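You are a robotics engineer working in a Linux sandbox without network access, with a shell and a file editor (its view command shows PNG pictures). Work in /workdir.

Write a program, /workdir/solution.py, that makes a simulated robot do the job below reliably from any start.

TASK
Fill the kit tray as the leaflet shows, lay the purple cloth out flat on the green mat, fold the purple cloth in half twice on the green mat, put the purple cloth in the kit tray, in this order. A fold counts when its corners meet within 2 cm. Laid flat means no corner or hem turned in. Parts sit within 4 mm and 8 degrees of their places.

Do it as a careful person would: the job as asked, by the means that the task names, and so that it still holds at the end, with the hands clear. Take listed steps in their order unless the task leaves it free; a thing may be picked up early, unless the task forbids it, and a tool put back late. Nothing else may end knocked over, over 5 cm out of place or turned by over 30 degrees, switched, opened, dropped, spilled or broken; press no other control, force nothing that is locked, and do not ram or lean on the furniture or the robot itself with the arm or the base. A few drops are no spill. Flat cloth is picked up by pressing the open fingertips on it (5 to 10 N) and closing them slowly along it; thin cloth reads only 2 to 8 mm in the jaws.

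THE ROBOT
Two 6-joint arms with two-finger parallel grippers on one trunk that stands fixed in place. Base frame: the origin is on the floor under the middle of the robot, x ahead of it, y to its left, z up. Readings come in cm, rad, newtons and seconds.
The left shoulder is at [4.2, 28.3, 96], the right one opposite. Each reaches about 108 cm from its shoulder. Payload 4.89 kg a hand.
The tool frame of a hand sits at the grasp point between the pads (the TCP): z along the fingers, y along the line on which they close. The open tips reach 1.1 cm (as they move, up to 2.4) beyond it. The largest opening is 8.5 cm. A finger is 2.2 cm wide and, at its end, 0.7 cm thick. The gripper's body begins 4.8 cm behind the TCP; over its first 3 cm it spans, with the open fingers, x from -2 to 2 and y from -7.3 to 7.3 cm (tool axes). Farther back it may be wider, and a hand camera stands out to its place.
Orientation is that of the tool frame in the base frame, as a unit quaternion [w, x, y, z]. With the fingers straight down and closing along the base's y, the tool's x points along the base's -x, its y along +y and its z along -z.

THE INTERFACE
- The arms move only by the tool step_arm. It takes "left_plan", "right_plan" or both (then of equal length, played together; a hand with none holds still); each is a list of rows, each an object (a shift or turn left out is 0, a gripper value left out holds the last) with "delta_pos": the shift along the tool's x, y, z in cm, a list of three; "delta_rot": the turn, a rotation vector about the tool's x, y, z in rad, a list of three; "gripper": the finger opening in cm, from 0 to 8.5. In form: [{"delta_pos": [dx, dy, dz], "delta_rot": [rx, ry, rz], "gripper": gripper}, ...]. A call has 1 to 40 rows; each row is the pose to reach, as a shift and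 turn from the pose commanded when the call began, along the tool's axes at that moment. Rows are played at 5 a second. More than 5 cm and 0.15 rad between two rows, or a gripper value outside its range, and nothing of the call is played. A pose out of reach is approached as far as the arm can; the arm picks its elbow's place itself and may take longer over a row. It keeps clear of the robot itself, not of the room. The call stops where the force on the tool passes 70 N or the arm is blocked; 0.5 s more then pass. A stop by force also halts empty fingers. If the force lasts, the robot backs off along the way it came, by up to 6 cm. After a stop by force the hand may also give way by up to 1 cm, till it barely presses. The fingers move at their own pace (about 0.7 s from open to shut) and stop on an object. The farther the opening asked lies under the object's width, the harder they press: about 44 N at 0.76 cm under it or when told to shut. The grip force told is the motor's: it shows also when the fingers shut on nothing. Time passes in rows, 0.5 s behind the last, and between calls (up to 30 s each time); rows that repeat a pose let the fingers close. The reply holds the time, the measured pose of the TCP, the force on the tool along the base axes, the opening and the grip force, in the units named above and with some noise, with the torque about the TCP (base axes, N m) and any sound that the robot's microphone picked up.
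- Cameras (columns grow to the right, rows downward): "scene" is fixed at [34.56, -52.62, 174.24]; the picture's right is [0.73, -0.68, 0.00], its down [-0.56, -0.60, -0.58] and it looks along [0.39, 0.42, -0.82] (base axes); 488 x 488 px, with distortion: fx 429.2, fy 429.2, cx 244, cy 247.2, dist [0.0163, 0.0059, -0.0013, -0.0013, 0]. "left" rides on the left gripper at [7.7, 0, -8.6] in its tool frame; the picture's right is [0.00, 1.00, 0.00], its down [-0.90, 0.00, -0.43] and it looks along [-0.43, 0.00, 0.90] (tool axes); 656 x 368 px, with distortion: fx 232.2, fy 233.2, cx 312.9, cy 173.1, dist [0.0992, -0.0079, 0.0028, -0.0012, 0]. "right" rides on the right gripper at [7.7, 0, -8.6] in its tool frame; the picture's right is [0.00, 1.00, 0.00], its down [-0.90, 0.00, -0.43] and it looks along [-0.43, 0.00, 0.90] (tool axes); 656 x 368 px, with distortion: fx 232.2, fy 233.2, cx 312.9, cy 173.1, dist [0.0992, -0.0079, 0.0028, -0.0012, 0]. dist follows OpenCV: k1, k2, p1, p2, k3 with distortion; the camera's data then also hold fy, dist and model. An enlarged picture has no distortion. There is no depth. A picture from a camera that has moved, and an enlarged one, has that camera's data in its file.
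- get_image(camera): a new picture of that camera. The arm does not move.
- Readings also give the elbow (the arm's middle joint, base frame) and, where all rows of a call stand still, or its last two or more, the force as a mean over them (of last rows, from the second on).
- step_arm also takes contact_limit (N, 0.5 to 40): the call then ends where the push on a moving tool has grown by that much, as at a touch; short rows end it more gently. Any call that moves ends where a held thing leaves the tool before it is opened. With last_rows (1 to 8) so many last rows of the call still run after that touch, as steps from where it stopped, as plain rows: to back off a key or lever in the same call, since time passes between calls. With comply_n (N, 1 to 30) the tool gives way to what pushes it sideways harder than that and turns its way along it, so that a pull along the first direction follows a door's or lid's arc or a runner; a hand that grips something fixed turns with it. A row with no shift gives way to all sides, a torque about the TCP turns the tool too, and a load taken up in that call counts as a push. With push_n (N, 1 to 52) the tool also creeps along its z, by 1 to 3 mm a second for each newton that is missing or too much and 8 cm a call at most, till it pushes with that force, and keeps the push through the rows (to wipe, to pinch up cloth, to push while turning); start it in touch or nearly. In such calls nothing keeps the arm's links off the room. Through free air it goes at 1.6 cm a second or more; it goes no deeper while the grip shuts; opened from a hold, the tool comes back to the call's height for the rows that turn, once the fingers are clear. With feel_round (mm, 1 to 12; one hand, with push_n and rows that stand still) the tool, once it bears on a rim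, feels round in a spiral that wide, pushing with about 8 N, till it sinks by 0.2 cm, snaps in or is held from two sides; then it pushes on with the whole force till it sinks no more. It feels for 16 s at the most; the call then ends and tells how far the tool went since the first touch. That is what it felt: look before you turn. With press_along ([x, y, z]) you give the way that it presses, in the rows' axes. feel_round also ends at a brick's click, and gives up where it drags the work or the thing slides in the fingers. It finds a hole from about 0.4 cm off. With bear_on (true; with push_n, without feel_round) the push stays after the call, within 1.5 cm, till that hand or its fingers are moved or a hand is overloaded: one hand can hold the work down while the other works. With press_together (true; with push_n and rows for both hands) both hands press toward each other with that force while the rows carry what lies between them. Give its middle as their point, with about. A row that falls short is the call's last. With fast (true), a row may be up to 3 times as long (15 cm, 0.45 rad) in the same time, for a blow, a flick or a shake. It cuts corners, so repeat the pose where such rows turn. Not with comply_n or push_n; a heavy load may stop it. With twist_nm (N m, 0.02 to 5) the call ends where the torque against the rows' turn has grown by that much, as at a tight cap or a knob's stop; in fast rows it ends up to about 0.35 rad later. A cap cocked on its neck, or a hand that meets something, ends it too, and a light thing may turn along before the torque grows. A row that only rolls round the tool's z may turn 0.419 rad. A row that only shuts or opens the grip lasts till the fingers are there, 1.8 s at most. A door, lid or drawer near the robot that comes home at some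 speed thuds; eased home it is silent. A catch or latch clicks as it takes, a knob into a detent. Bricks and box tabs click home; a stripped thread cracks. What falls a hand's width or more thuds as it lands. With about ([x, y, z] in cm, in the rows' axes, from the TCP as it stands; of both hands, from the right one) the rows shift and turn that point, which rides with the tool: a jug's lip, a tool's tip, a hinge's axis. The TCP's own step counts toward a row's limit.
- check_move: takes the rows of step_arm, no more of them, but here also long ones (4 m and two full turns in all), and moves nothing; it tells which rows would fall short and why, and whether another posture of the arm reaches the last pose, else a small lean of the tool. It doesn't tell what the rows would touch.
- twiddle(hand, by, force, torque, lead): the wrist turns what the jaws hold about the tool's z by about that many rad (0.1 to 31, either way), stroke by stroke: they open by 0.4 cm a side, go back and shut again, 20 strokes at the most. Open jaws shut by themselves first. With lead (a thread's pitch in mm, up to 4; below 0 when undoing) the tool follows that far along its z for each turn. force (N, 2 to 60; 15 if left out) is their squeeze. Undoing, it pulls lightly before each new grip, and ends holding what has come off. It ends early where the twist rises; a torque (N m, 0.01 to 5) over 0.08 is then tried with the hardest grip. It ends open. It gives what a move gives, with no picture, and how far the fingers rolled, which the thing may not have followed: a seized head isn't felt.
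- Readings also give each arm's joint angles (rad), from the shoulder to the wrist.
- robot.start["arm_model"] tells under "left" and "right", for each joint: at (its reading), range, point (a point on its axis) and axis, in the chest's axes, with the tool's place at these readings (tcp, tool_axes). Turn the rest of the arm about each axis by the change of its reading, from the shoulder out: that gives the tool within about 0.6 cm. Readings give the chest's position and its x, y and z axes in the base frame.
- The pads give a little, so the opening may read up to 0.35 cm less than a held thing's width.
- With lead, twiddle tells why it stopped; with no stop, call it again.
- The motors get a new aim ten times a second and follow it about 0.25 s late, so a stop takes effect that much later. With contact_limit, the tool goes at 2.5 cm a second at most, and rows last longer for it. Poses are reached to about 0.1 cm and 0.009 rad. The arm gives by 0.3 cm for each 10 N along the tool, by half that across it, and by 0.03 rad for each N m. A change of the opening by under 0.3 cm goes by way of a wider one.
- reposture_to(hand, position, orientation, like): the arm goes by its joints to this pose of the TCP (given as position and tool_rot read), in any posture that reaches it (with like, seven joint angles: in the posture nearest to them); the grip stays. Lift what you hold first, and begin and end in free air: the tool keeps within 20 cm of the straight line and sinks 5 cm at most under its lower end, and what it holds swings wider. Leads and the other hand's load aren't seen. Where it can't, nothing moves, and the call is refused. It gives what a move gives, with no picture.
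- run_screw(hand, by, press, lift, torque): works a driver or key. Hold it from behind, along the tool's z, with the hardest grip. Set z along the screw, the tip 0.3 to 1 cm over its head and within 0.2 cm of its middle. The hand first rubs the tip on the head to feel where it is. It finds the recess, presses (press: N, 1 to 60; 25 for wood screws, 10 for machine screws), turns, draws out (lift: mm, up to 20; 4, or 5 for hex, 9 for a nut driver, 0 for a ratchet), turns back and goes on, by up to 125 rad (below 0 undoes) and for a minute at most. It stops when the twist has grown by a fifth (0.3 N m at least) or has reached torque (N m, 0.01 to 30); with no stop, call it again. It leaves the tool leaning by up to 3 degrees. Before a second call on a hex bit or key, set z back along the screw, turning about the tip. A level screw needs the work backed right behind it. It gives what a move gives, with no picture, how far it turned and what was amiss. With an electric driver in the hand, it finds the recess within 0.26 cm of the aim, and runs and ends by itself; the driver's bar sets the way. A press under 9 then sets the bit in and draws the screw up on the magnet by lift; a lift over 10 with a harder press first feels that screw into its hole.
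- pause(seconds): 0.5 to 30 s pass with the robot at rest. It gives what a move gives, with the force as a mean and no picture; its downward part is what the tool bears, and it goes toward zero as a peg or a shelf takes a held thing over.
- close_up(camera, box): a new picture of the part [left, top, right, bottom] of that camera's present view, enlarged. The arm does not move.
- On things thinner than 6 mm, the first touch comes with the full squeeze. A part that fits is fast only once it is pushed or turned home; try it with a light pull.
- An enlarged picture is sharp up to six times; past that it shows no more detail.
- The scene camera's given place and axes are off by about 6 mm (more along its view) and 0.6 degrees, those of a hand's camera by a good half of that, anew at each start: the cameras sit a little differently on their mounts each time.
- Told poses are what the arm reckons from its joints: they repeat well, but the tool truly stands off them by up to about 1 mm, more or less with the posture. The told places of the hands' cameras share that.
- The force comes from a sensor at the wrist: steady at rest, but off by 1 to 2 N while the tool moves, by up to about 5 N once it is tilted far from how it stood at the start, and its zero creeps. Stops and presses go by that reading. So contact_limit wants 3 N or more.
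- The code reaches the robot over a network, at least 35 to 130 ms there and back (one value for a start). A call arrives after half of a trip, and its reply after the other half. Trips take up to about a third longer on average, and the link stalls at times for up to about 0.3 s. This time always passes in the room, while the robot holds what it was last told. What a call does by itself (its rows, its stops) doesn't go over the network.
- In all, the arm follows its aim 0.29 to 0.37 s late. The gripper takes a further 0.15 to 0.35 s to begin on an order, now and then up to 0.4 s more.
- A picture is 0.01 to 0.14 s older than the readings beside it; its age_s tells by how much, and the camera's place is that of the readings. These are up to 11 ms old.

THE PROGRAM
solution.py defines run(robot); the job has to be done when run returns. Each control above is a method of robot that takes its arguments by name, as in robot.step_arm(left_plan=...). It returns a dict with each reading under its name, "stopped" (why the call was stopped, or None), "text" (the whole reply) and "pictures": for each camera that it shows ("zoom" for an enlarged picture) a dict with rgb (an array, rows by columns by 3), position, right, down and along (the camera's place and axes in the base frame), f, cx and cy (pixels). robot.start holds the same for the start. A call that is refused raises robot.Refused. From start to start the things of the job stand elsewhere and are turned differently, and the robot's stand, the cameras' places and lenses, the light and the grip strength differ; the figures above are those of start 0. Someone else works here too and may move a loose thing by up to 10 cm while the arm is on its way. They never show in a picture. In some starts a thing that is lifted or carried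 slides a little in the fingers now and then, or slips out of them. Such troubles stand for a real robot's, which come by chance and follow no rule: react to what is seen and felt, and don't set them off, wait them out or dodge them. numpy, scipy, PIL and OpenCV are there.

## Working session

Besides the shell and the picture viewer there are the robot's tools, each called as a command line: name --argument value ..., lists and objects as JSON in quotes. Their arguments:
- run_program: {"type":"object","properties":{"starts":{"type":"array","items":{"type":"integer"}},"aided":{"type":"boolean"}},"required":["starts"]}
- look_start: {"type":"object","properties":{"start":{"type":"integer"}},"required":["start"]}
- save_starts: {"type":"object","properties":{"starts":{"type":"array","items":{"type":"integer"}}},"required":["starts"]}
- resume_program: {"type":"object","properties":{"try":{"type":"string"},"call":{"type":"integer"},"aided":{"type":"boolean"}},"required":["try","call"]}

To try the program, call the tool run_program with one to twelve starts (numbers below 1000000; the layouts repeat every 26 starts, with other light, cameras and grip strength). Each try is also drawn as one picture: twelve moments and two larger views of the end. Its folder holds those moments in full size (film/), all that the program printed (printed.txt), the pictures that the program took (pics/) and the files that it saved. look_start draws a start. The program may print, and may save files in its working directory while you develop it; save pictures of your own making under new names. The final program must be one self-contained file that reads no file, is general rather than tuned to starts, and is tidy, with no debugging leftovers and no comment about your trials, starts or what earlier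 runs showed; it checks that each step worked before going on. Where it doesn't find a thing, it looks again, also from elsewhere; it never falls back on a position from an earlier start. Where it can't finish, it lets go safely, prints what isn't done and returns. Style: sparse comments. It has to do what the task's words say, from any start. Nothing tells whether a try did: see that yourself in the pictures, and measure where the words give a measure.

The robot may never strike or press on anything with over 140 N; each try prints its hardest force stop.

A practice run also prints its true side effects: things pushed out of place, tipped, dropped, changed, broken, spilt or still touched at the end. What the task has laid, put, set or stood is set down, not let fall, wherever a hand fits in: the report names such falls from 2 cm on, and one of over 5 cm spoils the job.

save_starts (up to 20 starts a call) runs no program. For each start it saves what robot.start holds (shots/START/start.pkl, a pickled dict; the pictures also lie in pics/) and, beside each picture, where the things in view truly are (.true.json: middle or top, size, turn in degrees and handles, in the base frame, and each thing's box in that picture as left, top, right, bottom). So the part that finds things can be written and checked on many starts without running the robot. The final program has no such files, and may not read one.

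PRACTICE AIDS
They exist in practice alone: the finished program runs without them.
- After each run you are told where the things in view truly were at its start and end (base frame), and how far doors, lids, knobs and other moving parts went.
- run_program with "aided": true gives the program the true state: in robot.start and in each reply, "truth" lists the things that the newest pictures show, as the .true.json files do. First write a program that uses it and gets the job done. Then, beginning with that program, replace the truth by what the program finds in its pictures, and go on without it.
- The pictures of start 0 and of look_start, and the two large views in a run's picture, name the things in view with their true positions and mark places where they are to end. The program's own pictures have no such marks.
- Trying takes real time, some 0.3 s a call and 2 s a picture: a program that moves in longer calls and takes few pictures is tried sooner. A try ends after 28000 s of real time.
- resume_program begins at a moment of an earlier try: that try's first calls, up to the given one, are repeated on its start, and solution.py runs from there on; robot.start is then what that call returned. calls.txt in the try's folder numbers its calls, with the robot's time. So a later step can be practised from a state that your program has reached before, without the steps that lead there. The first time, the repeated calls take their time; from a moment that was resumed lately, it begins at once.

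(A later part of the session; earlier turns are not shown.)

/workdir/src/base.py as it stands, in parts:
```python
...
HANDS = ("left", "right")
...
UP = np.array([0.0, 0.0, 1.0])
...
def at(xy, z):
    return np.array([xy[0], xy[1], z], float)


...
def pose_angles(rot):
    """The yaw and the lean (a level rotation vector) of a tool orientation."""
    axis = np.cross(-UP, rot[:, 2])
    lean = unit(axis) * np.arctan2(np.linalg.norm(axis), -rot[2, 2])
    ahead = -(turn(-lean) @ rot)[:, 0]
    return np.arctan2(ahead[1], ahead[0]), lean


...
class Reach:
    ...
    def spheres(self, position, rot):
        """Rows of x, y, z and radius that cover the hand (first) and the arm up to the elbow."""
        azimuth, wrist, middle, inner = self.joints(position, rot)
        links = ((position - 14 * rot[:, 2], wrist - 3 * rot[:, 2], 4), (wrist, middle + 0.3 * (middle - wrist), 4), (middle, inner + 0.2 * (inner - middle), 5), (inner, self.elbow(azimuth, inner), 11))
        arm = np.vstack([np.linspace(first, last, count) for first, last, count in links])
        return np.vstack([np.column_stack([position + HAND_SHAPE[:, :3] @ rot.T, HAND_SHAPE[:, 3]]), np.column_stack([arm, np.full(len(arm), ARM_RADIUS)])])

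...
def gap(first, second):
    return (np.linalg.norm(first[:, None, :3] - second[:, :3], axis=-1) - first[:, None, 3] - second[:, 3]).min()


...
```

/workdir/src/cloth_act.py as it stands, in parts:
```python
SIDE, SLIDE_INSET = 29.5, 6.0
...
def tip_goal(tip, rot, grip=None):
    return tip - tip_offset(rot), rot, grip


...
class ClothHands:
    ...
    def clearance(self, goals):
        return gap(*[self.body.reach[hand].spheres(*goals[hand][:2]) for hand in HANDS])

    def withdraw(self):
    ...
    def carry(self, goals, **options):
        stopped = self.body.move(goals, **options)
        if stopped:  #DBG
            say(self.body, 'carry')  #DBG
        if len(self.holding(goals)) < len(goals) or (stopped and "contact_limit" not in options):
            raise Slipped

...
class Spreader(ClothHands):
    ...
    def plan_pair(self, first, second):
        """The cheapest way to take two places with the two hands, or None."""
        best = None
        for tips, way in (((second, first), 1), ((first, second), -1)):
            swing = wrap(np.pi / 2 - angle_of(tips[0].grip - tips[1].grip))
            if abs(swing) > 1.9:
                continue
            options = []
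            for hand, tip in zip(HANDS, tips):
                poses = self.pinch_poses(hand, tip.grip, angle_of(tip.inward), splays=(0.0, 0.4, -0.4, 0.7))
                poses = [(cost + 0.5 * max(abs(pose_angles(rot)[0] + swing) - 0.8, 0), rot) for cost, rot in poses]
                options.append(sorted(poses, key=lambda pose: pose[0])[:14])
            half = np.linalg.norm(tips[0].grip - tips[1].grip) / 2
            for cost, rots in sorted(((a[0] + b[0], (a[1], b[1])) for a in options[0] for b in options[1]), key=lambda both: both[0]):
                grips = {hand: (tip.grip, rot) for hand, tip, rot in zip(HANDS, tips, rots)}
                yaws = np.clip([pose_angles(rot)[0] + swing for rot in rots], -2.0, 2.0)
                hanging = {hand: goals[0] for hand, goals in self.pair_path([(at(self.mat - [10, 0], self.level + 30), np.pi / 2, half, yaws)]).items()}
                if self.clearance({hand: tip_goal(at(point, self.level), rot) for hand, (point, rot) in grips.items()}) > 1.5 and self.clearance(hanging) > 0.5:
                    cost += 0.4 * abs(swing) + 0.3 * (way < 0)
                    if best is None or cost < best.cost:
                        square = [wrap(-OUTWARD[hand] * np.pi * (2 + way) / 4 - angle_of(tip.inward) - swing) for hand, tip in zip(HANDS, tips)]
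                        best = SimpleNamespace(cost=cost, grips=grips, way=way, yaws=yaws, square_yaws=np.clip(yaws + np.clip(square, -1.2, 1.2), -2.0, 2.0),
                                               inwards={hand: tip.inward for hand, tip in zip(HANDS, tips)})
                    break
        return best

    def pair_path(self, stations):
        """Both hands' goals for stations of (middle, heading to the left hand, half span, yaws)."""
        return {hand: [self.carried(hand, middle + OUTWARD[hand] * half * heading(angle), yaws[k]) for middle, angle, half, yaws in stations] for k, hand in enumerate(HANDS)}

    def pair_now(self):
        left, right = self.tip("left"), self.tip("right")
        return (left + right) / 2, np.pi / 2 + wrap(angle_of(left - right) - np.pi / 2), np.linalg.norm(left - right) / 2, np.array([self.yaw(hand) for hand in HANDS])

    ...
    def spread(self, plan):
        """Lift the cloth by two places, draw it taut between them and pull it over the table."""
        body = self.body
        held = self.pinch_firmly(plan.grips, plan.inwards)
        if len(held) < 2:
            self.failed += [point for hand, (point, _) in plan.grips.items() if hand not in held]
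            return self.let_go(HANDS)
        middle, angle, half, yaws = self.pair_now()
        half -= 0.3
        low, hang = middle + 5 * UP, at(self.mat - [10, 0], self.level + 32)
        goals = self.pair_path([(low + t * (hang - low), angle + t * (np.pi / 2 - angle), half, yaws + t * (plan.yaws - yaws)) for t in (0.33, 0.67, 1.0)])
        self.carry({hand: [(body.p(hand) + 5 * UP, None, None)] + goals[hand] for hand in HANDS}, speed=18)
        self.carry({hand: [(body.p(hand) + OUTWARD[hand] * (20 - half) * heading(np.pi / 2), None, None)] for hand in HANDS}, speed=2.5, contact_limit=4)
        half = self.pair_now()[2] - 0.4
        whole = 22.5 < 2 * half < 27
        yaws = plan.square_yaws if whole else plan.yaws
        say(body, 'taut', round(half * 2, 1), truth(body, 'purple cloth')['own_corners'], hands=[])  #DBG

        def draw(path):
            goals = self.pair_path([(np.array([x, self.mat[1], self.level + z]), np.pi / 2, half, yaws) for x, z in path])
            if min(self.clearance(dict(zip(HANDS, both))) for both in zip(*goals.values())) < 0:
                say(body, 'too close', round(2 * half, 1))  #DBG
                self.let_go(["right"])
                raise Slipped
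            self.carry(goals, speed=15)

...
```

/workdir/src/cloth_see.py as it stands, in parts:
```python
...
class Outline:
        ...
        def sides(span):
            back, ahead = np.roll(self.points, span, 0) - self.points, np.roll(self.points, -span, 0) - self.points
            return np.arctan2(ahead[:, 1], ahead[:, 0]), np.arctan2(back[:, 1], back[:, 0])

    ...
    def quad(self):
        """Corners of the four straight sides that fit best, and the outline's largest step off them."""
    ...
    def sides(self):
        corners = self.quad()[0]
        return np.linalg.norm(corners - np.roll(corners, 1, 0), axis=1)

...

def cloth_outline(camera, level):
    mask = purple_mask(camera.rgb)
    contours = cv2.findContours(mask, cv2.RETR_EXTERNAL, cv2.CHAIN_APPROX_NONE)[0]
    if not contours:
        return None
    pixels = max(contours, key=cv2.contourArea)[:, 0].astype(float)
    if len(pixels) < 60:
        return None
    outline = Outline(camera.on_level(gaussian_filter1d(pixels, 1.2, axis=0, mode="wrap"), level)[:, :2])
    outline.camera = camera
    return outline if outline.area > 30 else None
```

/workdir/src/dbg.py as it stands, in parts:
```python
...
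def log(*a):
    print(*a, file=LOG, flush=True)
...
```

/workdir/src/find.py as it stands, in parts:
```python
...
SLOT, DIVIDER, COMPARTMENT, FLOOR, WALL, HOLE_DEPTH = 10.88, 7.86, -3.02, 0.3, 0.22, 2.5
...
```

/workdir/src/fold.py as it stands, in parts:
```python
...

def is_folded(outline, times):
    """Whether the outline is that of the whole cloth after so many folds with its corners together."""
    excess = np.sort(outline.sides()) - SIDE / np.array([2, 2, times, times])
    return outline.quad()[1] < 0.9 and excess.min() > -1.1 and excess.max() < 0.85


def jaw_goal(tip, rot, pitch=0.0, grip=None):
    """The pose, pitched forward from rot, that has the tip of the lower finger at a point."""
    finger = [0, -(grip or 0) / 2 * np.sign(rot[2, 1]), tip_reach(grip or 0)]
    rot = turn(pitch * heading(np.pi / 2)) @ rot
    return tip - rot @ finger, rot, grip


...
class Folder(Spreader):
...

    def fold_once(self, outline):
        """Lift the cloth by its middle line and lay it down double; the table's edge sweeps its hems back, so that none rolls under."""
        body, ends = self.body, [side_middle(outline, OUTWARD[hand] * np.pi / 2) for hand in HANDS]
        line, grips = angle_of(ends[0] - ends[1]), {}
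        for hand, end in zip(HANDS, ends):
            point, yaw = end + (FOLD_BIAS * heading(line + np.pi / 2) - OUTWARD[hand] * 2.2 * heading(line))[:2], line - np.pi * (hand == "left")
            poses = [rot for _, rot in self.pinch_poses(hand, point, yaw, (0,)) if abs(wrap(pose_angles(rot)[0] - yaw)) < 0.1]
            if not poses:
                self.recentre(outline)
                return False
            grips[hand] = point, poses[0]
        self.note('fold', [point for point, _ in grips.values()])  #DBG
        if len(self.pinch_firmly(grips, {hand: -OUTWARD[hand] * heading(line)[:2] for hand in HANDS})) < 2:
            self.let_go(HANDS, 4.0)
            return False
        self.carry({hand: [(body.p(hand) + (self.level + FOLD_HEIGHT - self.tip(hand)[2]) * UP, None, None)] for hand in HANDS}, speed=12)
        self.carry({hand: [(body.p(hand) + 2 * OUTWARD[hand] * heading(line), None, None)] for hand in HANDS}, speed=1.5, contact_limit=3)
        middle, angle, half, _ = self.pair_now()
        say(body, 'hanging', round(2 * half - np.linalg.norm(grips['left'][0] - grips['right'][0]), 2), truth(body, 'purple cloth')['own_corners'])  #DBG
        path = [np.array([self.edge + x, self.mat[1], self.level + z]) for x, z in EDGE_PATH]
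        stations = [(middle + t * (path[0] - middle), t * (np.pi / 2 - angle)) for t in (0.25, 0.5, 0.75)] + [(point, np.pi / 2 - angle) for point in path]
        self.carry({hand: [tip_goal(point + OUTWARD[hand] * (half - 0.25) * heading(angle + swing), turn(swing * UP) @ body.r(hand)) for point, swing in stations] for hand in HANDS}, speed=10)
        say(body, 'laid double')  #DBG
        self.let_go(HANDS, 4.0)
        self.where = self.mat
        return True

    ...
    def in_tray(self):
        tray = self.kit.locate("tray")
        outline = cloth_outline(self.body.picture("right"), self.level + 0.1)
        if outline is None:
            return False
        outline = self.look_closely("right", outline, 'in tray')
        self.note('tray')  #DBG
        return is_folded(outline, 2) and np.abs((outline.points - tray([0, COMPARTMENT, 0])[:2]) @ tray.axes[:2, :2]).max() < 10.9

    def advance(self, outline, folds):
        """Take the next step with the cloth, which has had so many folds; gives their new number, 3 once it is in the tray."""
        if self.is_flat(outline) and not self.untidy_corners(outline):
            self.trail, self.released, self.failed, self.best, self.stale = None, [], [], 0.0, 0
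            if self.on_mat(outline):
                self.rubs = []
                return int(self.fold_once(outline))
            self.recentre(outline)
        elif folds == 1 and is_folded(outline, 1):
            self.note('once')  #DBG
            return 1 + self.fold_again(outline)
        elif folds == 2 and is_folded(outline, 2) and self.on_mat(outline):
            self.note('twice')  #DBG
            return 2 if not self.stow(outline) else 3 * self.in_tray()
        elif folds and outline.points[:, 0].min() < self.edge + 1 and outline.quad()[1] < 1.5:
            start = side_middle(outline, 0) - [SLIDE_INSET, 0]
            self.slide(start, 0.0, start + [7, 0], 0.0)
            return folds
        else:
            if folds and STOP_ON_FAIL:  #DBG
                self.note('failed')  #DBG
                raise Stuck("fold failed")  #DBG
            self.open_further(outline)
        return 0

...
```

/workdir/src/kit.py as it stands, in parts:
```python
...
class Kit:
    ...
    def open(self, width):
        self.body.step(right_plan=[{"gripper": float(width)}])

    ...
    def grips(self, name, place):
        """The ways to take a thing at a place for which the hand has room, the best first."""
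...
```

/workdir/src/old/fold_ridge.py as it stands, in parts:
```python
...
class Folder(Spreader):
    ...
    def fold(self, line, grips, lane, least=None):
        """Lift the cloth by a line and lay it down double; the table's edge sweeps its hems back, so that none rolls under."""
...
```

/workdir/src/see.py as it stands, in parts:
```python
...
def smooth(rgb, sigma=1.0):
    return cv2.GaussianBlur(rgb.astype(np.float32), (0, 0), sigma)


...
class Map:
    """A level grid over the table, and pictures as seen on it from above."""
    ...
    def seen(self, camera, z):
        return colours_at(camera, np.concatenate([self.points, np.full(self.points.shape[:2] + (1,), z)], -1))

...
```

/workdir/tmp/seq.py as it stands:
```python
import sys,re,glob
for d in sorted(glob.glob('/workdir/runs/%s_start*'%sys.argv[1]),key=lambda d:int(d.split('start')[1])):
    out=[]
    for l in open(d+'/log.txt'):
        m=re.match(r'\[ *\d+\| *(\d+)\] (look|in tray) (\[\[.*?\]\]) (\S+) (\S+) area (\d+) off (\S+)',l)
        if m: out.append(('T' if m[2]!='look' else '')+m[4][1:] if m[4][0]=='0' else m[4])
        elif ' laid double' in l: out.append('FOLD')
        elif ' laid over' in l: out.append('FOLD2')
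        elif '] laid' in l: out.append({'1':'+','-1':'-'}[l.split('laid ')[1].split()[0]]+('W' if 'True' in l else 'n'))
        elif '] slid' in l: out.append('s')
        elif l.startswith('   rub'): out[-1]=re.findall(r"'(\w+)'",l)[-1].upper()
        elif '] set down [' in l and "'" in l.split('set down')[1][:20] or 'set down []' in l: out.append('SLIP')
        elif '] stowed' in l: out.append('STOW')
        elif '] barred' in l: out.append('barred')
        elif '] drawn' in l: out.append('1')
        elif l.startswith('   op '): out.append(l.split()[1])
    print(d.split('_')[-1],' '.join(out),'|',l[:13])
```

```bash
cd /workdir; grep -n -B12 -A6 "arm near the other" runs/058_start28/log.txt | cut -c1-330; python3 tmp/seq.py 058
```

```text
212-[ 2096|  914] slid [-6. -0.] 0  | l p[64.0, 3.4, 75.6] F[3.3, -0.5, 7.7] o8.13 g2.5
213-[ 2107|  920] edge [[60.0, -3.4, 71.3], [87.5, -3.6, 74.5], [87.6, -3.6, 75.2], [60.0, -3.5, 72.2]] 0.5 75.2 area 423 off 0.61 sides [28.65, 14.88, 28.68, 14.73] flaws [0.1, 0.61, 0.16, 0.17] 
214-   excess [-0.68 -0.48]
215-[ 2130|  934] clamped [[60.2, -3.6, 74.7], [87.5, -3.6, 74.5], [87.6, -3.6, 75.2], [59.8, -3.0, 74.7]]  | l p[58.3, 10.0, 75.4] F[0.7, 2.1, 0.9] o0.24 g35.9 | r p[58.2, -2.1, 75.4] F[1.9, 0.1, 1.3] o0.32 g35.7
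216-[ 2154|  938] top 1.32 [[27.66, 88.01, -0.03], [27.51, 87.87, -0.16]] [[72.7, -3.7, 85.6], [87.5, -3.5, 74.5], [87.7, -3.6, 75.2], [72.6, -3.1, 86.0]]  | l p[72.7, 9.8, 87.8] F[0.6, -0.3, -0.4] o0.24 g35.5 | r p[72.7, -2.2, 87.7] F[0.0, -0.9, -0.3] o0.27 g35.7
217-[ 2167|  941] laid over [[85.0, -3.9, 75.9], [87.2, -3.7, 74.5], [87.4, -3.7, 75.0], [85.1, -3.3, 76.3]]  | l p[85.2, 9.7, 77.8] F[-0.2, -0.1, 2.1] o0.24 g35.9 | r p[85.2, -2.4, 78.0] F[0.4, -0.1, 3.0] o0.27 g36.0
218-[ 2183|  953] look [[87.2, -4.3, 76.1], [87.3, -3.7, 74.5], [87.5, -3.6, 74.9], [87.4, -3.9, 76.0]] 0.27 76.1 area 225 off 0.87 sides [15.22, 14.78, 15.63, 14.62] flaws [0.24, 0.34, 0.87, 0.2] 
219-[ 2221|  967] pinched [[-48.0, 0.0]]  | l p[76.3, 9.0, 78.8] F[0.6, -0.5, -0.2] o0.27 g24.7
220-[ 2258|  982] look [[86.1, 23.0, 75.0], [71.6, 21.9, 74.3], [76.3, 23.8, 74.7], [78.5, 27.7, 75.3]] 0.25 79.2 area 211 off 1.85 sides [9.44, 14.82, 18.1, 18.53] flaws [1.66, 1.82, 1.29, 0.45] 
221-   pair 2.28 [0.93 1.  ] [72. 22.] [87. 23.] 1.19
222-   pair 0.47 [1.   0.02] [87. 23.] [80. 40.] None
223-[ 2301| 1000] pinched [[-61.0, 0.0], [-117.0, 23.0]]  | l p[85.2, 25.7, 78.4] F[0.6, -0.3, -0.4] o0.24 g35.6 | r p[72.9, 24.5, 78.9] F[0.3, -0.7, -0.5] o0.24 g35.7
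224:[ 2311| 1003] carry | STOP row 10 (left hand): the arm was blocked (arm near the other arm) | l p[82.5, 24.4, 89.4] F[1.0, -1.6, -0.3] o0.24 g35.9 | r p[72.0, 19.4, 89.5] F[0.0, 0.2, -1.0] o0.24 g35.8
225:[ 2311| 1003] set down ['left', 'right'] | STOP row 10 (left hand): the arm was blocked (arm near the other arm) | l p[82.5, 24.4, 89.4] F[1.0, -1.6, -0.3] o0.24 g35.9 | r p[72.0, 19.4, 89.5] F[0.0, 0.2, -1.0] o0.24 g35.8
226-[ 2334| 1017] look [[82.2, 10.6, 74.5], [72.8, 5.5, 74.3], [70.7, 7.5, 74.3], [81.5, 15.2, 75.2]] 0.24 79.3 area 201 off 2.63 sides [16.89, 10.32, 18.49, 16.31] flaws [1.36, 2.66, 2.76, 0.99] 
227-[ 2359| 1027] pinched [[38.0, 0.0]]  | l p[68.1, 10.5, 78.5] F[0.9, -0.8, -0.4] o0.32 g27.8
228-[ 2397| 1043] look [[89.4, 24.8, 74.9], [83.1, 32.7, 74.8], [78.7, 37.0, 76.6], [86.7, 25.2, 75.1]] 0.3 78.8 area 259 off 1.09 sides [14.41, 18.76, 14.45, 17.57] flaws [1.18, 0.33, 0.68, 0.53] 
229-   pair 1.0 [0.   0.94] [74. 38.] [76. 24.] 0.84
230-   pair 0.99 [0.17 0.94] [74. 41.] [76. 24.] 0.83
231-   pair 0.98 [0.94 0.86] [76. 24.] [90. 25.] None
start27 .24 .37 -n .41 +W .65 s .98 FOLD .49 s s FOLD2 .27 s STOW T.27 .27 .41 +n .39 -W .39 .34 +n .65 -n .55 SLIP .47 .4 -n .33 +n .71 SLIP .42 .36 +n .51 -n .4 +n | [ 3066| 1139]
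start28 .28 .26 -n .23 .39 +n .5 -W .72 +n .74 -n .52 +n .85 s NEAR .84 s .96 IRON IRON .96 -W .94 s NEAR .87 s .97 IRON .97 +W .62 s .92 s NEAR .86 s .98 FOLD .5 s s FOLD2 .27 .25 SLIP .24 .3 -n .21 +n .36 +n .6 +W | [ 3029| 1215]
start29 .22 .36 -n .3 +n .46 -n .43 SLIP .42 .33 +W .72 s .8 -n .52 +n .91 s NEAR .86 s .95 IRON IRON .95 -W .96 s NEAR .86 s .97 IRON .97 FOLD .51 s s FOLD2 .25 s STOW T.26 T.26 | [ 2366| 1048]
start30 .33 .41 +W .56 s .96 FOLD .52 s s FOLD2 .26 s STOW T.26 .26 .4 -n .37 +W .59 s .59 -W .82 s NEAR .82 s .96 FOLD .51 s s FOLD2 .27 s STOW T.27 .27 .41 -W .61 +W .71 s .99 s NEAR .86 s .98 IRON .98 -W | [ 2993| 1203]
start32 .35 .53 +W .65 s .98 FOLD .5 s s FOLD2 .27 .37 +n .7 -W .91 s NEAR .83 s .98 IRON .98 FOLD .5 s s FOLD2 .26 .28 .39 +n .84 -W .8 s NEAR .81 s .95 IRON IRON .95 +W .69 s .97 FOLD .49 s s FOLD2 .25 s STOW T.27 T.26 | [ 3005| 1298]
start35 barred .25 .42 +n .79 s NEAR .71 s .82 s .81 +W .64 s .79 s .78 s NEAR .87 s .99 s .98 IRON .98 s .98 FOLD .51 s s FOLD2 .27 s STOW T.27 T.27 | [ 1718|  835]
start37 .27 .41 +n .68 -W .76 -W .82 s NEAR .83 s .97 IRON .96 FOLD .49 s s FOLD2 .27 .27 .36 -n .23 +W .45 s .47 -W .67 +W .61 s .86 s NEAR .85 s .96 IRON IRON .97 -W .86 s NEAR .76 s .97 IRON .93 s NEAR .87 s .98 FOLD .51 .4 +W .41 -W .4 +W | [ 2914| 1186]
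start39 .22 .33 +n .5 -n .39 .34 -n .21 +n .37 -W .59 +n .74 -W .82 s NEAR .82 s .93 s NEAR .89 s .95 IRON IRON .95 +W .66 s .97 FOLD .5 s s FOLD2 .27 s STOW T.26 T.26 | [ 2385| 1015]
start41 .26 SLIP .42 .36 +n .73 +W .67 s .9 s NEAR .89 s .98 FOLD .49 s s FOLD2 .26 s STOW T.27 T.27 | [ 1483|  666]
start42 .24 .31 +n .52 -n .51 +n .79 -W .81 s NEAR .71 s .98 FOLD .51 s s FOLD2 .27 s STOW T.26 T.26 | [ 1552|  663]
start44 .24 .37 +n .33 -W .67 +n .9 s NEAR .86 s .98 IRON .98 IRON .98 -W .84 s NEAR .82 s .99 IRON .98 FOLD .51 s s FOLD2 .27 s STOW T.27 T.27 | [ 1839|  829]
start47 .29 .46 +n .64 -W .76 +W .59 s .89 s NEAR .85 s .93 s NEAR .85 s .93 IRON IRON .94 -W .83 s NEAR .82 s .91 s NEAR .87 s .93 +n .94 s NEAR .88 s .98 IRON .98 FOLD .51 s s FOLD2 .27 s STOW T.26 T.26 | [ 2073|  957]
```

```bash
cd /workdir; cat src/kit.py
```

```text
PART_GRIP, BLOCK_GRIP, WALL_GRIP = 5.6, 4.4, 4.0
HOVER = {"tray": 30.0}


def hand_shape(width):
    """Rows of x, y, z and radius, in the tool's frame, that cover the hand at an opening; the pads come first."""
    half, tip = width / 2, tip_reach(width)
    finger = [(x, half + 0.35, tip - z, 0.45) for x in (-0.7, 0.7) for z in (0.4, 1.6, 2.8)]
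    finger += [(0, half + 1.3, tip - 4.4, 1.4), (0, half / 2 + 3.4, -4.5, 1.6), (0, 4.3 + width / 10, -7, 2.2), (0, 1.5, -7, 2.2)]
    return np.array([(x, side * y, z, radius) for x, y, z, radius in finger for side in (1, -1)] + [(7.9, 0, -9.5, 2.2), (0, 0, -11, 4.0), (0, 0, -15, 5.5)])


def thing_shape(name):
    size = SIZES[name]
    if name in PARTS:
        return np.array([[0, 0, z, size[0] / 2] for z in np.linspace(1.5, size[2] - 1, 4)])
    corners = box_corners(size)[:4]
    return np.array([[*point[:2], 2.0, 0.0] for k in range(4) for point in np.linspace(corners[k - 1], corners[k], 16)])


def placed(shape, position, rot):
    return np.column_stack([position + shape[:, :3] @ rot.T, shape[:, 3]])


def moved_with(position, rot, start, end):
    """A pose after it has gone along with a thing from one place to another."""
    change = end.axes @ start.axes.T
    return end.foot + change @ (position - start.foot), change @ rot


def distances(name, place, points):
    size, local = SIZES[name], place.local(points)
    if name in PARTS:
        beside = np.linalg.norm(local[:, :2], axis=1) - size[0] / 2
    else:
        beside = np.linalg.norm(np.maximum(np.abs(local[:, :2]) - size[:2] / 2, 0), axis=1)
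    if name == "tray":
        beside = np.maximum(beside, 10.5 - np.abs(local[:, :2] - [0, COMPARTMENT]).max(1))
    return np.hypot(np.maximum(beside, 0), np.maximum(np.abs(local[:, 2] - size[2] / 2) - size[2] / 2, 0))


class Kit:
    """The right hand's work on the tray, the foam block and the parts."""

    def __init__(self, body, mat, edge):
        self.body, self.reach, self.mat, self.level, self.edge = body, body.reach["right"], mat, mat.foot[2], edge
        self.area = [edge, mat.foot[1] - 85], [edge + 55, mat.foot[1] + 25]
        self.places, self.packed, self.fallen, self.home, self.in_hand = {}, [], set(), None, None

    def pose(self):
        return self.body.p("right"), self.body.r("right")

    def go(self, position=None, rot=None, grip=None, **options):
        return self.body.go("right", position, rot, grip, **options)

    def open(self, width):
        self.body.step(right_plan=[{"gripper": float(width)}])

    def reaches(self, position, rot):
        return abs(pose_angles(rot)[0]) < 2.7 and all(self.reach.allows(position + z * UP, rot) for z in (0, 8))

    def room(self, spheres, besides=()):
        """The least distance from spheres to the things whose places are known."""
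        return min([(distances(name, place, spheres[:, :3]) - spheres[:, 3]).min() for name, place in self.places.items() if name not in besides] + [np.inf])

    def hand_room(self, position, rot, width, besides):
        spheres = placed(hand_shape(width), position, rot)
        return min(self.room(spheres, besides), (spheres[12:, 2] - spheres[12:, 3]).min() - self.level)

    def rise(self):
        position = self.pose()[0]
        if position[2] < self.level + 17:
            self.go(at(position, self.level + 18))

    def hover(self, point, height):
        yaw = self.reach.bearing(point)
        position = at(point[:2] - 3 * heading(yaw)[:2], self.level + height)
        while self.reach.leaning(position, yaw, most=0.5) is None:
            position = position - 2 * heading(yaw)
        self.rise()
        self.go(position, self.reach.leaning(position, yaw), 8.5, speed=24)

    def loose(self):
        return [name for name in ("block", *PARTS) if name not in self.packed]

    def note(self, name, place):
        """Note a thing's place; what is packed goes along with the tray."""
        if name == "tray" and self.packed:
            place = resting(Place(place.foot, self.places[name].yaw + wrap(place.yaw - self.places[name].yaw, np.pi)), self.mat)
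            for packed in self.packed:
                self.places[packed] = Place(*moved_with(self.places[packed].foot, self.places[packed].axes, self.places["tray"], place))
        self.places[name] = place

    def scan(self, names):
        """Take a picture; gives it, and the rough places that it shows for the things."""
        camera, seen = self.body.picture("right"), {}
        for name in names:
            places = spot(camera, name, self.level, *self.area, self.places.get("tray"), name in self.fallen)
            if places:
                seen[name] = places
                log('   scan', versus(self.body, name, places[0]))  #DBG
                if name not in self.places or (name != "tray" and np.linalg.norm(places[0].foot - self.places[name].foot) > 2):
                    self.places[name] = places[0]
        return camera, seen

    def search(self, names, first=0):
        """Look over the table from one lookout after another until the things have been seen."""
        seen = {}
        for x, y in np.roll([(8, -36), (25, -54), (9, -62), (23, -20)], -first, 0):
            self.hover(np.array([self.edge + x, self.mat.foot[1] + y]), 44)
            seen.update(self.scan(names)[1])
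            if len(seen) == len(names):
                break
        return seen

    def locate(self, name, others=()):
        """A thing's exact place, from a picture above it; if it is no longer there it is searched for."""
        rough = self.places.get(name)
        for attempt in range(6):
            rough = rough or self.search([name], attempt).get(name, [None])[0]
            if rough is not None:
                self.hover(rough(SIZES[name][2] / 2 * UP), HOVER.get(name, 20.0))
                camera, seen = self.scan(dict.fromkeys([name, *others]))
                if name in seen and all(np.linalg.norm(place.foot - rough.foot) > 6 for place in seen[name]):
                    rough = seen[name][0]
                    continue
                place = max((measure(camera, name, place, self.mat) for place in seen.get(name, [rough])), key=lambda place: place.support)
                say(self.body, 'locate', versus(self.body, name, place), hands=[])  #DBG
                if place.support > 0.55:
                    self.note(name, place)
                    return self.places[name]
            rough = None
            self.fallen.add(name)
        raise Stuck(f"the {TITLES[name]} was not found")

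    def target(self, name):
        """Where the leaflet has a thing, by the places of the tray and of the block in it."""
        if name == "block":
            return Place(self.places["tray"]([0, SLOT, FLOOR]), self.places["tray"].axes)
        return Place(self.places["block"]([PARTS[name].hole, 0, BLOCK_SIZE[2] - HOLE_DEPTH]), self.places["block"].axes)

    def grip_poses(self, name, place):
        """(cost, lean, position, orientation) of the ways to take a thing that the arm reaches."""
        bearing = self.reach.bearing(place.foot)
        if not place.upright:
            for half in (0, np.pi):
                for lean in np.arange(-0.9, 0.5, 0.15):
                    rot = down_pose(wrap(angle_of(place.axes[:, 2]) + half), lean)
                    position = at(place([0, 0, 3.2]), place.foot[2] - PARTS[name].radius + 0.4) - tip_offset(rot)
                    if self.reaches(position, rot):
                        yield 0.5 * abs(lean), lean, position, rot
            return
        if name == "block":
            ways = [(place([offset, 0, BLOCK_GRIP]), wrap(place.yaw + half), 0.15 * abs(offset)) for offset in np.arange(-8, 8.1, 2) for half in (0, np.pi)]
        else:
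            ways = [(place([0, 0, PART_GRIP]), bearing + off, 0.0) for off in np.arange(-2.1, 2.11, 0.15)]
        for position, yaw, cost in ways:
            for lean in np.arange(0, 0.8, 0.04):
                rot = place.axes @ turn(-place.yaw * UP) @ down_pose(yaw, lean, yaw + np.pi * (np.cos(yaw - bearing) < 0))
                if self.reaches(position, rot):
                    yield cost + 4 * lean + 0.25 * abs(wrap(yaw - bearing)), lean, position, rot
                    break

    def grips(self, name, place):
        """The ways to take a thing at a place for which the hand has room, the best first."""
        found = []
        for cost, lean, position, rot in self.grip_poses(name, place):
            view = self.room(np.column_stack([np.linspace(place.foot + 2 * UP, position + rot @ [7.7, 0, -16], 9)[1:5], np.zeros(4)]), [name])
            for spare in (1.0, 0.6):
                width = SIZES[name][1] + 2 * spare
                room = self.hand_room(position, rot, width, [name])
                if room > 0.1:
                    found.append(SimpleNamespace(cost=cost + 2 * max(1.5 - room, 0) + 0.4 * max(1.5 - view, 0) - spare, position=position, rot=rot, width=width, lean=lean))
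                    break
        return sorted(found, key=lambda grip: grip.cost)

    def direct_grip(self, name, place):
        """The best upright grip with which a thing can go straight to its place in the tray, or None."""
        for grip in self.grips(name, place) if place.upright else ():
            if grip.lean == 0 and (name in PARTS or self.reaches(*moved_with(grip.position, grip.rot, place, self.target(name)))):
                return grip
        return None

    def free_spots(self, name, place, margin):
        """Points of the bare table within easy reach, the nearest to a thing first."""
        points = [np.array([x, y, self.level]) for x in np.arange(self.edge + 6, self.edge + 38, 3.0) for y in self.mat.foot[1] - np.arange(22, 72, 3.0)]
        points = [point for point in points if self.reach.allows(point + 14 * UP, down_pose(), 2.0) and self.room(np.array([[*(point + UP), 0]]), [name]) > margin]
        tray = self.places["tray"]
        return sorted((point for point in points if (np.abs(tray.local(point))[:2] > TRAY_SIZE[:2] / 2).any()), key=lambda point: np.linalg.norm(point - place.foot))

    def stages(self, name, place, point):
        """The places at a point of the table that bring a thing a step nearer to being packed, the best first."""
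        if name == "block":
            return [Place(point, place.yaw + yaw) for yaw in (0, 0.6, -0.6, 1.2, -1.2)]
        if place.upright:
            return [Place(point, place.axes)]
        stood = turn(np.pi / 2 * unit(np.cross(place.axes[:, 2], UP))) @ place.axes
        return [Place(point, turn((self.reach.bearing(point) + off - angle_of(place.axes[:, 2])) * UP) @ stood) for off in (0, 0.6, -0.6)]

    def staging(self, name, place):
        """A grip for a thing that cannot go straight to the tray, and a free place from which it can."""
        grips = self.grips(name, place)
        for margin in (7.0, 4.5, 2.5) if grips else ():
            for point in self.free_spots(name, place, margin + 1.5)[:40]:
                for stage in self.stages(name, place, point):
                    shape = placed(thing_shape(name), stage.foot, stage.axes)
                    if shape[:, 0].min() < self.edge + 3 or self.room(shape, [name]) < margin:
                        continue
                    for grip in grips:
                        end = moved_with(grip.position, grip.rot, place, stage)
                        if end[1][2, 2] < -0.55 and self.reaches(*end) and self.hand_room(*end, grip.width, [name]) > 1:
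                            if self.direct_grip(name, stage):
                                return grip, stage
                            break
        if not place.upright:
            for point in self.free_spots(name, place, 11)[:60]:
                for side in (1.2, -1.2):
                    stage = place.changed(point + PARTS[name].radius * UP - place.foot, (self.reach.bearing(point) + side - angle_of(place.axes[:, 2])) * UP)
                    for grip in grips:
                        end = moved_with(grip.position, grip.rot, place, stage)
                        if self.reaches(*end) and self.hand_room(*end, grip.width, [name]) > 1 and any(later.lean < -0.8 and later.rot[:, 2] @ stage.axes[:, 2] < 0 for later in self.grips(name, stage)):
                            return grip, stage
        raise Stuck(f"no way was found to take the {TITLES[name]}")

    def look_closely(self, name, place, spans, up_to=np.inf):
        camera = self.body.close_up("right", place(box_corners(SIZES[name] + 2)))
        place = fit_block([camera], place, spans=spans) if name == "block" else fit_part(camera, place, name, up_to, spans)
        say(self.body, 'close look', versus(self.body, name, place), hands=[])  #DBG
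        return place

    def pick(self, name, grip):
        """Take a thing, looking again on the way down; False if it has moved or is not in the fingers."""
        planned = self.places[name]
        say(self.body, 'grip', np.round(np.degrees([pose_angles(grip.rot)[0], grip.lean])), round(grip.cost, 2), grip.width, hands=[])  #DBG
        self.go(at(grip.position, self.level + 19), grip.rot, grip.width, speed=24)
        self.go(at(grip.position, self.level + 14))
        place = self.look_closely(name, planned, (0.6, 0.3, 0.12))
        if place.support < 0.45:
            return False
        position, rot = moved_with(grip.position, grip.rot, planned, place)
        self.go(at(position, self.level + 13.5), rot)
        if self.go(position, speed=12, contact_limit=4):
            say(self.body, 'barred', hands=['right'])  #DBG
            return False
        last = self.look_closely(name, place, (0.4, 0.15), 3.0 if place.upright else np.inf)
        if last.support < 0.35 or np.linalg.norm(last.foot - place.foot) > 0.6:
            return False
        self.open(0)
        say(self.body, 'gripped', hands=['right'])  #DBG
        if not self.holds(name):
            self.open(grip.width)
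            return False
        self.places[name], (position, rot) = place, self.pose()
        centred = rot.T @ (place.foot - position) * [1, 0, 1]
        self.in_hand = centred, rot.T @ place.axes
        return True

    def holds(self, name):
        return abs(self.body.opening("right") - SIZES[name][1]) < 0.6

    def carried(self):
        position, rot = self.pose()
        return Place(position + rot @ self.in_hand[0], rot @ self.in_hand[1])

    def look_at_held(self, name, also=np.zeros((0, 3))):
        """Measure how the thing sits in the fingers; gives the picture."""
        expected = self.carried()
        camera = self.body.close_up("right", np.vstack([expected(box_corners(SIZES[name] + [1, 1, 0])), also]))
        if name == "block":
            place = fit_block([camera], expected, loose=(1, 1, 1, 0.1, 0.1, 0.05), spans=(0.8, 0.4, 0.2, 0.1))
        else:
            place = fit_part(camera, expected, name, 3.0, (0.8, 0.25, 0.1))
        position, rot = self.pose()
        say(self.body, 'held', versus(self.body, name, place), 'moved', np.round(rot.T @ (place.foot - expected.foot), 2), np.round(np.degrees(rot.T @ turn_vector(place.axes @ expected.axes.T)), 1), hands=[])  #DBG
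        if place.support > 0.45:
            self.in_hand = rot.T @ (place.foot - position), rot.T @ place.axes
        return camera

    def bring(self, name, place, height, **options):
        """Move the held thing to so high over a place."""
        position, rot = moved_with(*self.pose(), self.carried(), place)
        stopped = self.go(position + height * (place.axes[:, 2] if place.upright else UP), rot, **options)
        if not self.holds(name):
            say(self.body, 'SLIPPED', hands=['right'])  #DBG
            raise Slipped
        return stopped

    def bring_over(self, name, place):
        """Lift the held thing clear of what lies on its way, and carry it over a place."""
        start = self.carried()
        way = np.linspace(start.foot, place.foot, 30)[:, :2]
        near = [other for other in self.places if other != name and np.linalg.norm(way - self.places[other].foot[:2], axis=1).min() < 9 + (SIZES[name][0] + SIZES[other][0]) / 2]
        top = max([self.level + 4.5] + [self.places[other].foot[2] + SIZES[other][2] for other in near]) + (2.0 if start.upright else 5.0)
        self.bring(name, start, max(top - start.foot[2], 0), speed=12)
        self.bring(name, place, top - place.foot[2], speed=16)

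    def release(self, name):
        self.open(SIZES[name][1] + 1.4)
        self.go(at(self.pose()[0], self.level + 15), speed=12)

    def set_down(self, name, place):
        self.bring_over(name, place)
        if name == "block":
            self.look_at_held(name)
        if not self.bring(name, place, 2.5, speed=12, contact_limit=4):
            self.bring(name, place, -1.5, speed=2, contact_limit=3)
        say(self.body, 'set down', np.round(self.carried().foot, 2), hands=['right'])  #DBG
        self.places[name] = place
        self.release(name)

    def feel_in(self, name, place, force):
        """Feel round for the opening on whose rim the held thing stands; gives its height over its place."""
        self.body.step(right_plan=[{}] * 3, push_n=force, feel_round=4)
        say(self.body, 'felt', np.round(place.local(self.carried().foot), 2), hands=['right'])  #DBG
        if not self.holds(name):
            raise Slipped
        return place.local(self.carried().foot)[2]

    def insert_block(self):
        slot = self.target("block")
        self.bring_over("block", slot)
        self.bring("block", slot, 5.0, speed=10, contact_limit=4)
        self.look_at_held("block")
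        self.bring("block", slot, 4.2, speed=6)
        self.bring("block", slot, 4.0)
        lowest = max(TRAY_SIZE[2] - FLOOR + 2.1 - self.in_hand[0][2], -0.3)
        self.bring("block", slot, lowest, speed=2, contact_limit=4)
        height = slot.local(self.carried().foot)[2]
        say(self.body, 'lowered', round(height, 2), hands=['right'])  #DBG
        return height < 1.6 or self.feel_in("block", slot, 8) < 1.6

    def hole_for(self, name):
        """The part's hole, turned so that the fingers close across the block."""
        hole = self.target(name)
        along = self.reach.bearing(hole.foot) + wrap(hole.yaw - self.reach.bearing(hole.foot), np.pi)
        return Place(hole.foot, hole.axes @ turn((self.carried().yaw + along - pose_angles(self.pose()[1])[0] - hole.yaw) * UP))

    def insert_part(self, name):
        hole = self.hole_for(name)
        self.bring_over(name, hole)
        self.bring(name, hole, HOLE_DEPTH + 2.8, speed=10, contact_limit=4)
        before = self.carried()
        camera = self.look_at_held(name, hole(box_corners(np.array([8, 8, HOLE_DEPTH]))[4:]))
        block = fit_block([camera], self.places["block"], self.loose(), (1, 1, 0, 0, 0, 0.01), (0.4, 0.2, 0.08))
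        say(self.body, 'hole', versus(self.body, 'block', block), np.round(block.foot - self.places['block'].foot, 2), hands=[])  #DBG
        if block.support < 0.15 or np.linalg.norm(self.carried().foot - before.foot) > 0.35:
            return False
        self.places["block"] = block
        hole = self.hole_for(name)
        self.bring(name, hole, HOLE_DEPTH + 1.3, speed=6, contact_limit=4)
        self.bring(name, hole, HOLE_DEPTH + 1.1, contact_limit=4)
        self.bring(name, hole, -0.8, speed=2, contact_limit=4)
        height = hole.local(self.carried().foot)[2]
        say(self.body, 'lowered', round(height, 2), hands=['right'])  #DBG
        return height < 0.6 or self.feel_in(name, hole, 10) < 1.3

    def confirm(self, name):
        """Whether the pictures show a thing in its place in the tray."""
        self.places[name] = target = self.target(name)
        if name in PARTS:
            camera = self.body.close_up("right", target(box_corners(SIZES[name] + 2)))
            say(self.body, 'confirm', shows_part(camera, target, name), versus(self.body, name, target), hands=[])  #DBG
            return shows_part(camera, target, name)
        cameras = []
        for side in (-7, 7):
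            self.hover(target.foot + side * heading(self.reach.bearing(target.foot) + np.pi / 2), 22)
            cameras.append(self.body.close_up("right", target(box_corners(BLOCK_SIZE + 2))))
        self.places[name] = place = fit_block(cameras, target, loose=(1, 1, 0.5, 0, 0, 0.1), spans=(0.5, 0.25, 0.1), outer=False)
        say(self.body, 'confirm', versus(self.body, name, place), np.round(target.local(place.foot), 2), hands=[])  #DBG
        return place.support > 0.5 and np.abs(target.local(place.foot)).max() < 0.6

    def missing(self):
        """The parts that are not seen in their holes, from either side."""
        names, block = list(PARTS), self.places["block"].foot
        for side in (7, -7):
            if names:
                self.hover(block + side * heading(self.reach.bearing(block) + np.pi / 2), 26)
                names = [name for name in names if not self.confirm(name)]
        return names

    def pack(self, name):
        for _ in range(10):
            place = self.locate(name, self.loose())
            grip, stage = self.direct_grip(name, place), None
            if grip is None:
                grip, stage = self.staging(name, place)
            try:
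                if not self.pick(name, grip):
                    continue
                if stage is not None:
                    self.set_down(name, stage)
                    continue
                if self.insert_block() if name == "block" else self.insert_part(name):
                    self.release(name)
                    if self.confirm(name):
                        return self.packed.append(name)
                else:
                    self.set_down(name, Place(*moved_with(self.carried().foot, self.carried().axes, Place(*self.pose()), Place(grip.position, grip.rot))))
                self.ready_tray()
            except Slipped:
                self.fallen.add(name)
                del self.places[name]
                self.rise()
                self.body.robot.pause(seconds=2)
        raise Stuck(f"the {TITLES[name]} is not in its place")

    def fill(self):
        self.search(["tray", *self.loose()])
        self.ready_tray()
        self.pack("block")
        while self.loose():
            if any(name not in self.places for name in self.loose()):
                self.search(self.loose())
            self.pack(min(self.loose(), key=lambda name: min([grip.cost for grip in self.grips(name, self.places[name])] + [50]) if name in self.places else 99))

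    def ready_tray(self):
        """Find the tray, and pull it nearer if its holes would lie beyond the upright hand's reach."""
        tray = self.locate("tray", self.loose())
        shifts = sorted((np.array([x, y, 0]) for x in np.arange(-18, 0.1) for y in np.arange(-10, 6.1)), key=np.linalg.norm)
        for margin in (1.5, 0.5):
            for shift in shifts:
                if all(self.reach.allows(tray([x, SLOT, 13.5]) + shift, down_pose(), max(margin, 0.5) if shift.any() else 0.3) for x in (-7.6, 7.82)):
                    outline = placed(thing_shape("tray"), tray.foot + shift, tray.axes)
                    if not shift.any():
                        return
                    if outline[:, 0].min() > self.edge - 6 and self.room(outline, ["tray", *self.packed]) > margin:
                        return self.move_tray(tray.changed(shift))
        raise Stuck("the tray is out of reach")

    def tray_stations(self, tray, goal, outward):
        """(place, lift) on the tray's way; to get on to the mat, the wall facing outward leads with a corner and is lifted."""
        stations = [(resting(goal, self.mat), 0.0)]
        if overlap(tray, self.mat) > 1 or overlap(goal, self.mat) < -1:
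            return stations
        for swing in (0, 0.25, -0.25):
            entry = Place(goal.foot, tray.yaw + swing)
            corners = box_corners(TRAY_SIZE)[:4]
            ahead, own = entry(corners)[:, 1], corners @ heading(outward) > 0
            if ahead[own].max() > ahead[~own].max() + 4.2:
                entry = entry.changed([0, -max(overlap(entry, self.mat) - 2.5, 0), 0])
                return [(tray, 1.2), (entry, 1.2), (resting(entry, self.mat), 0.0)] + stations
        return None

    def wall_grip(self, tray, goal):
        """The best grip on a wall of the tray's large compartment, and the hand's poses from there to the goal."""
        walls = [((x, 0.11 - TRAY_SIZE[1] / 2), -np.pi / 2) for x in (0, -4, 4, -8, 8)]
        walls += [((side * (TRAY_SIZE[0] / 2 - 0.11), y), np.pi * (side < 0)) for side in (1, -1) for y in (2, -2, -6, -10)]
        found, way = [], unit(goal.foot - tray.foot)
        for point, outward in walls:
            stations = self.tray_stations(tray, goal, outward)
            for yaw in wrap(tray.yaw + outward + np.array([1, -1]) * np.pi / 2) if stations else ():
                for lean in (0, 0.15, 0.3):
                    rot = down_pose(yaw, lean, yaw + np.pi * (np.cos(yaw - self.reach.bearing(tray.foot)) < 0))
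                    position = tray([*point, WALL_GRIP - TIP]) - TIP * rot[:, 2]
                    poses = [(position, rot)] + [moved_with(position, rot, tray, place.changed(lift * UP)) for place, lift in stations]
                    room = min(self.hand_room(position, rot, 2.6, ["tray"]), self.hand_room(*poses[-1], 2.6, ["tray", *self.packed]))
                    if room > 0.5 and all(self.reaches(*pose) for pose in poses):
                        lever = abs(np.cross(position - tray([0, 2, 0]), way)[2])
                        found.append((0.05 * lever - way @ heading(tray.yaw + outward) + 0.1 * abs(yaw) + 3 * lean + max(2 - room, 0), poses))
                        break
        if not found:
            raise Stuck("no wall of the tray can be taken")
        return min(found, key=lambda grip: grip[0])[1]

    def move_tray(self, goal):
        """Take the tray by a wall and slide it to a place on the table."""
        for _ in range(5):
            tray = self.places["tray"]
            if np.linalg.norm(goal.foot - tray.foot) < 1.2 and abs(wrap(goal.yaw - tray.yaw)) < 0.12:
                return
            (position, rot), *poses = self.wall_grip(tray, goal)
            say(self.body, 'wall', np.round(tray.local(position), 1), round(np.degrees(pose_angles(rot)[0])), len(poses), hands=[])  #DBG
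            self.go(at(position, self.level + 20), rot, 2.6, speed=24)
            self.go(position + 11 * UP)
            if not self.go(position, contact_limit=4):
                self.open(0)
                say(self.body, 'wall gripped', hands=['right'])  #DBG
                if self.body.opening("right") > 0.1:
                    self.home = self.home or tray
                    self.body.move({"right": [(*pose, None) for pose in poses]}, speed=2.5, contact_limit=15)
                    say(self.body, 'wall moved', hands=['right'])  #DBG
                    self.note("tray", resting(Place(*moved_with(tray.foot, tray.axes, Place(position, rot), Place(*self.pose()))), self.mat))
                self.open(2.6)
            self.locate("tray")
        raise Stuck("the tray could not be moved")

    def aside(self, tray):
        corners = tray(box_corners(TRAY_SIZE)) - tray.foot
        return Place([self.edge + 3 - corners[:, 0].min(), min(self.mat.foot[1] - 32, -22) - corners[:, 1].max(), self.level], tray.yaw)

    def clear_mat(self):
        """Slide the tray aside so that the cloth has room."""
        self.move_tray(self.aside(self.locate("tray")))

    def put_tray_back(self):
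        self.locate("tray")
        self.move_tray(self.home or self.places["tray"])
```

```bash
cd /workdir; cp src/fold.py src/old/fold_060.py; cp src/cloth_act.py src/old/cloth_act_060.py
python3 - <<'EOF'
import re
p='/workdir/src/cloth_see.py'; s=open(p).read()
s=s.replace('''def cloth_outline(camera, level):''','''def darkest_line(outline, level):
    """How dark a line a raised or turned-back layer draws well inside the outline."""
    grid = Map(outline.points.min(0) - 1, outline.points.max(0) + 1, 0.1)
    blue = smooth(grid.seen(outline.camera, level)[0][..., 2], 0.8)
    mask = cv2.fillPoly(np.zeros(blue.shape, np.uint8), [np.round((outline.points - grid.points[0, 0])[:, ::-1] / grid.step).astype(np.int32)], 1)
    inner = cv2.distanceTransform(mask, cv2.DIST_L2, 5) * grid.step > 0.9
    dark = cv2.morphologyEx(blue, cv2.MORPH_BLACKHAT, cv2.getStructuringElement(cv2.MORPH_ELLIPSE, (15, 15)))
    return np.sort(dark[inner])[-15] / np.median(blue[inner])


def cloth_outline(camera, level):''')
open(p,'w').write(s)

p='/workdir/src/fold.py'; s=open(p).read()
a=s.index('def is_folded(outline, times):'); b=s.index('def jaw_goal(')
s=s[:a]+s[b:]
s=s.replace('''    def fold_once(self, outline):''','''    def is_folded(self, outline, times, floor=0.0):
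        """Whether the whole cloth lies there after so many folds with its corners together."""
        level = self.level + floor + 0.25 * times
        outline = cloth_outline(outline.camera, level)
        excess = np.sort(outline.sides()) - SIDE / np.array([2, 2, times, times])
        if abs(excess).max() < 3: log('   folded', times, round(outline.quad()[1], 2), np.round(excess, 2), round(darkest_line(outline, level), 2))  #DBG
        return outline.quad()[1] < 0.38 + 0.26 * times and -1.1 < excess.min() and excess.max() < 0.85 and darkest_line(outline, level) < 0.09 + 0.06 * times

    def fold_once(self, outline):''')
s=s.replace("return is_folded(outline, 2) and np.abs","return self.is_folded(outline, 2, FLOOR) and np.abs")
s=s.replace("folds == 1 and is_folded(","folds == 1 and self.is_folded(").replace("folds == 2 and is_folded(","folds == 2 and self.is_folded(")
open(p,'w').write(s)

p='/workdir/src/cloth_act.py'; s=open(p).read()
old=s[s.index("                yaws = np.clip([pose_angles(rot)[0] + swing for rot in rots], -2.0, 2.0)"):s.index("                    cost += 0.4 * abs(swing)")]
new='''                first_yaws = np.array([pose_angles(rot)[0] for rot in rots])
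                yaws = np.clip(first_yaws + swing, -2.0, 2.0)
                if (self.clearance({hand: [tip_goal(at(point, self.level), rot)] for hand, (point, rot) in grips.items()}) > 1.5
                        and self.clearance(self.lift_path(at((tips[0].grip + tips[1].grip) / 2, self.level + 7), np.pi / 2 - swing, half, first_yaws, yaws)) > 0.5):
'''
s=s.replace(old,new)
s=s.replace('''        return gap(*[self.body.reach[hand].spheres(*goals[hand][:2]) for hand in HANDS])
''','''        """The least distance between the arms along both hands' goals."""
        return min(gap(*[self.body.reach[hand].spheres(*goal[:2]) for hand, goal in zip(HANDS, both)]) for both in zip(goals["left"], goals["right"]))
''')
s=s.replace("if min(self.clearance(dict(zip(HANDS, both))) for both in zip(*goals.values())) < 0:","if self.clearance(goals) < 0:")
s=s.replace('''    def pair_now(self):''','''    def lift_path(self, low, angle, half, first_yaws, yaws):
        hang = at(self.mat - [10, 0], self.level + 32)
        return self.pair_path([(low + t * (hang - low), angle + t * (np.pi / 2 - angle), half, first_yaws + t * (yaws - first_yaws)) for t in (0.33, 0.67, 1.0)])

    def pair_now(self):''')
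old=s[s.index("        low, hang = middle + 5 * UP"):s.index("        self.carry({hand: [(body.p(hand) + 5 * UP, None, None)] + goals")]
s=s.replace(old,"        goals = self.lift_path(middle + 5 * UP, angle, half, yaws, plan.yaws)\n")
open(p,'w').write(s)
EOF
grep -n "clearance" src/*.py | cut -c1-200; grep -n "^FLOOR\|FLOOR.*=" src/find.py; cat src/find.py | head -30
```

```text
src/cloth_act.py:41:    def clearance(self, goals):
src/cloth_act.py:250:                if (self.clearance({hand: [tip_goal(at(point, self.level), rot)] for hand, (point, rot) in grips.items()}) > 1.5
src/cloth_act.py:251:                        and self.clearance(self.lift_path(at((tips[0].grip + tips[1].grip) / 2, self.level + 7), np.pi / 2 - swing, half, first_yaws, yaws)) > 0.5):
src/cloth_act.py:314:            if self.clearance(goals) < 0:
4:SLOT, DIVIDER, COMPARTMENT, FLOOR, WALL, HOLE_DEPTH = 10.88, 7.86, -3.02, 0.3, 0.22, 2.5


TRAY_SIZE, BLOCK_SIZE = np.array([21.6, 28.0, 3.4]), np.array([20.7, 5.4, 4.2])
SLOT, DIVIDER, COMPARTMENT, FLOOR, WALL, HOLE_DEPTH = 10.88, 7.86, -3.02, 0.3, 0.22, 2.5
PARTS = {
    "blue": SimpleNamespace(radius=1.5, body=6.0, band=2.0, top=(0.7, 9.7), hole=-7.6, tint=lambda red, blue: np.minimum(np.minimum(5 * (blue - red) - 0.4, 10 * blue + 0.6), -12 * red)),
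    "green": SimpleNamespace(radius=1.5, body=6.0, band=2.0, top=(1.05, 8.3), hole=-2.2, tint=lambda red, blue: np.minimum(-5 * red - 0.25, -7 * blue - 2.8)),
    "yellow": SimpleNamespace(radius=1.2, body=5.8, band=5.2, top=(1.3, 7.2), hole=3.0, tint=lambda red, blue: np.minimum(-5 * blue - 3.5, 3.5 - 10 * np.abs(red - 0.25))),
    "red": SimpleNamespace(radius=1.2, body=4.5, band=4.0, top=(1.2, 7.9), hole=7.82, tint=lambda red, blue: 5 * red - 2.75),
}
TITLES = {"tray": "kit tray", "block": "foam block", "blue": "blue spray bottle", "green": "green refill bottle", "yellow": "yellow swab tube", "red": "red lens brush"}
SIZES = {"tray": TRAY_SIZE, "block": BLOCK_SIZE, **{name: np.array([2 * part.radius, 2 * part.radius, part.top[1]]) for name, part in PARTS.items()}}


def arc(radius, z, middle, half, x=0.0):
    angles = middle + np.linspace(-half, half, int(12 * half) + 2)
    cos, sin = np.cos(angles), np.sin(angles)
    return np.column_stack([x + radius * cos, radius * sin, z + 0 * cos, -sin, cos, 0 * cos])


def part_edges(name, up_to):
    """The outline of a part's foot, flanks and lid, up to a height."""
    part = PARTS[name]

    def edges(eye):
        toward, half = angle_of(eye), np.arccos(min(part.radius / np.linalg.norm(eye[:2]), 0.95))
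        lines = [arc(part.radius, 0.03, toward + np.pi * (eye[2] < 0), 0.9 * half)]
        for side in (1, -1):
            lines.append([[*(part.radius * heading(toward + side * half))[:2], z, 0, 0, side] for z in np.arange(0.3, part.body - 0.2, 0.25)])
        if name != "red":
```

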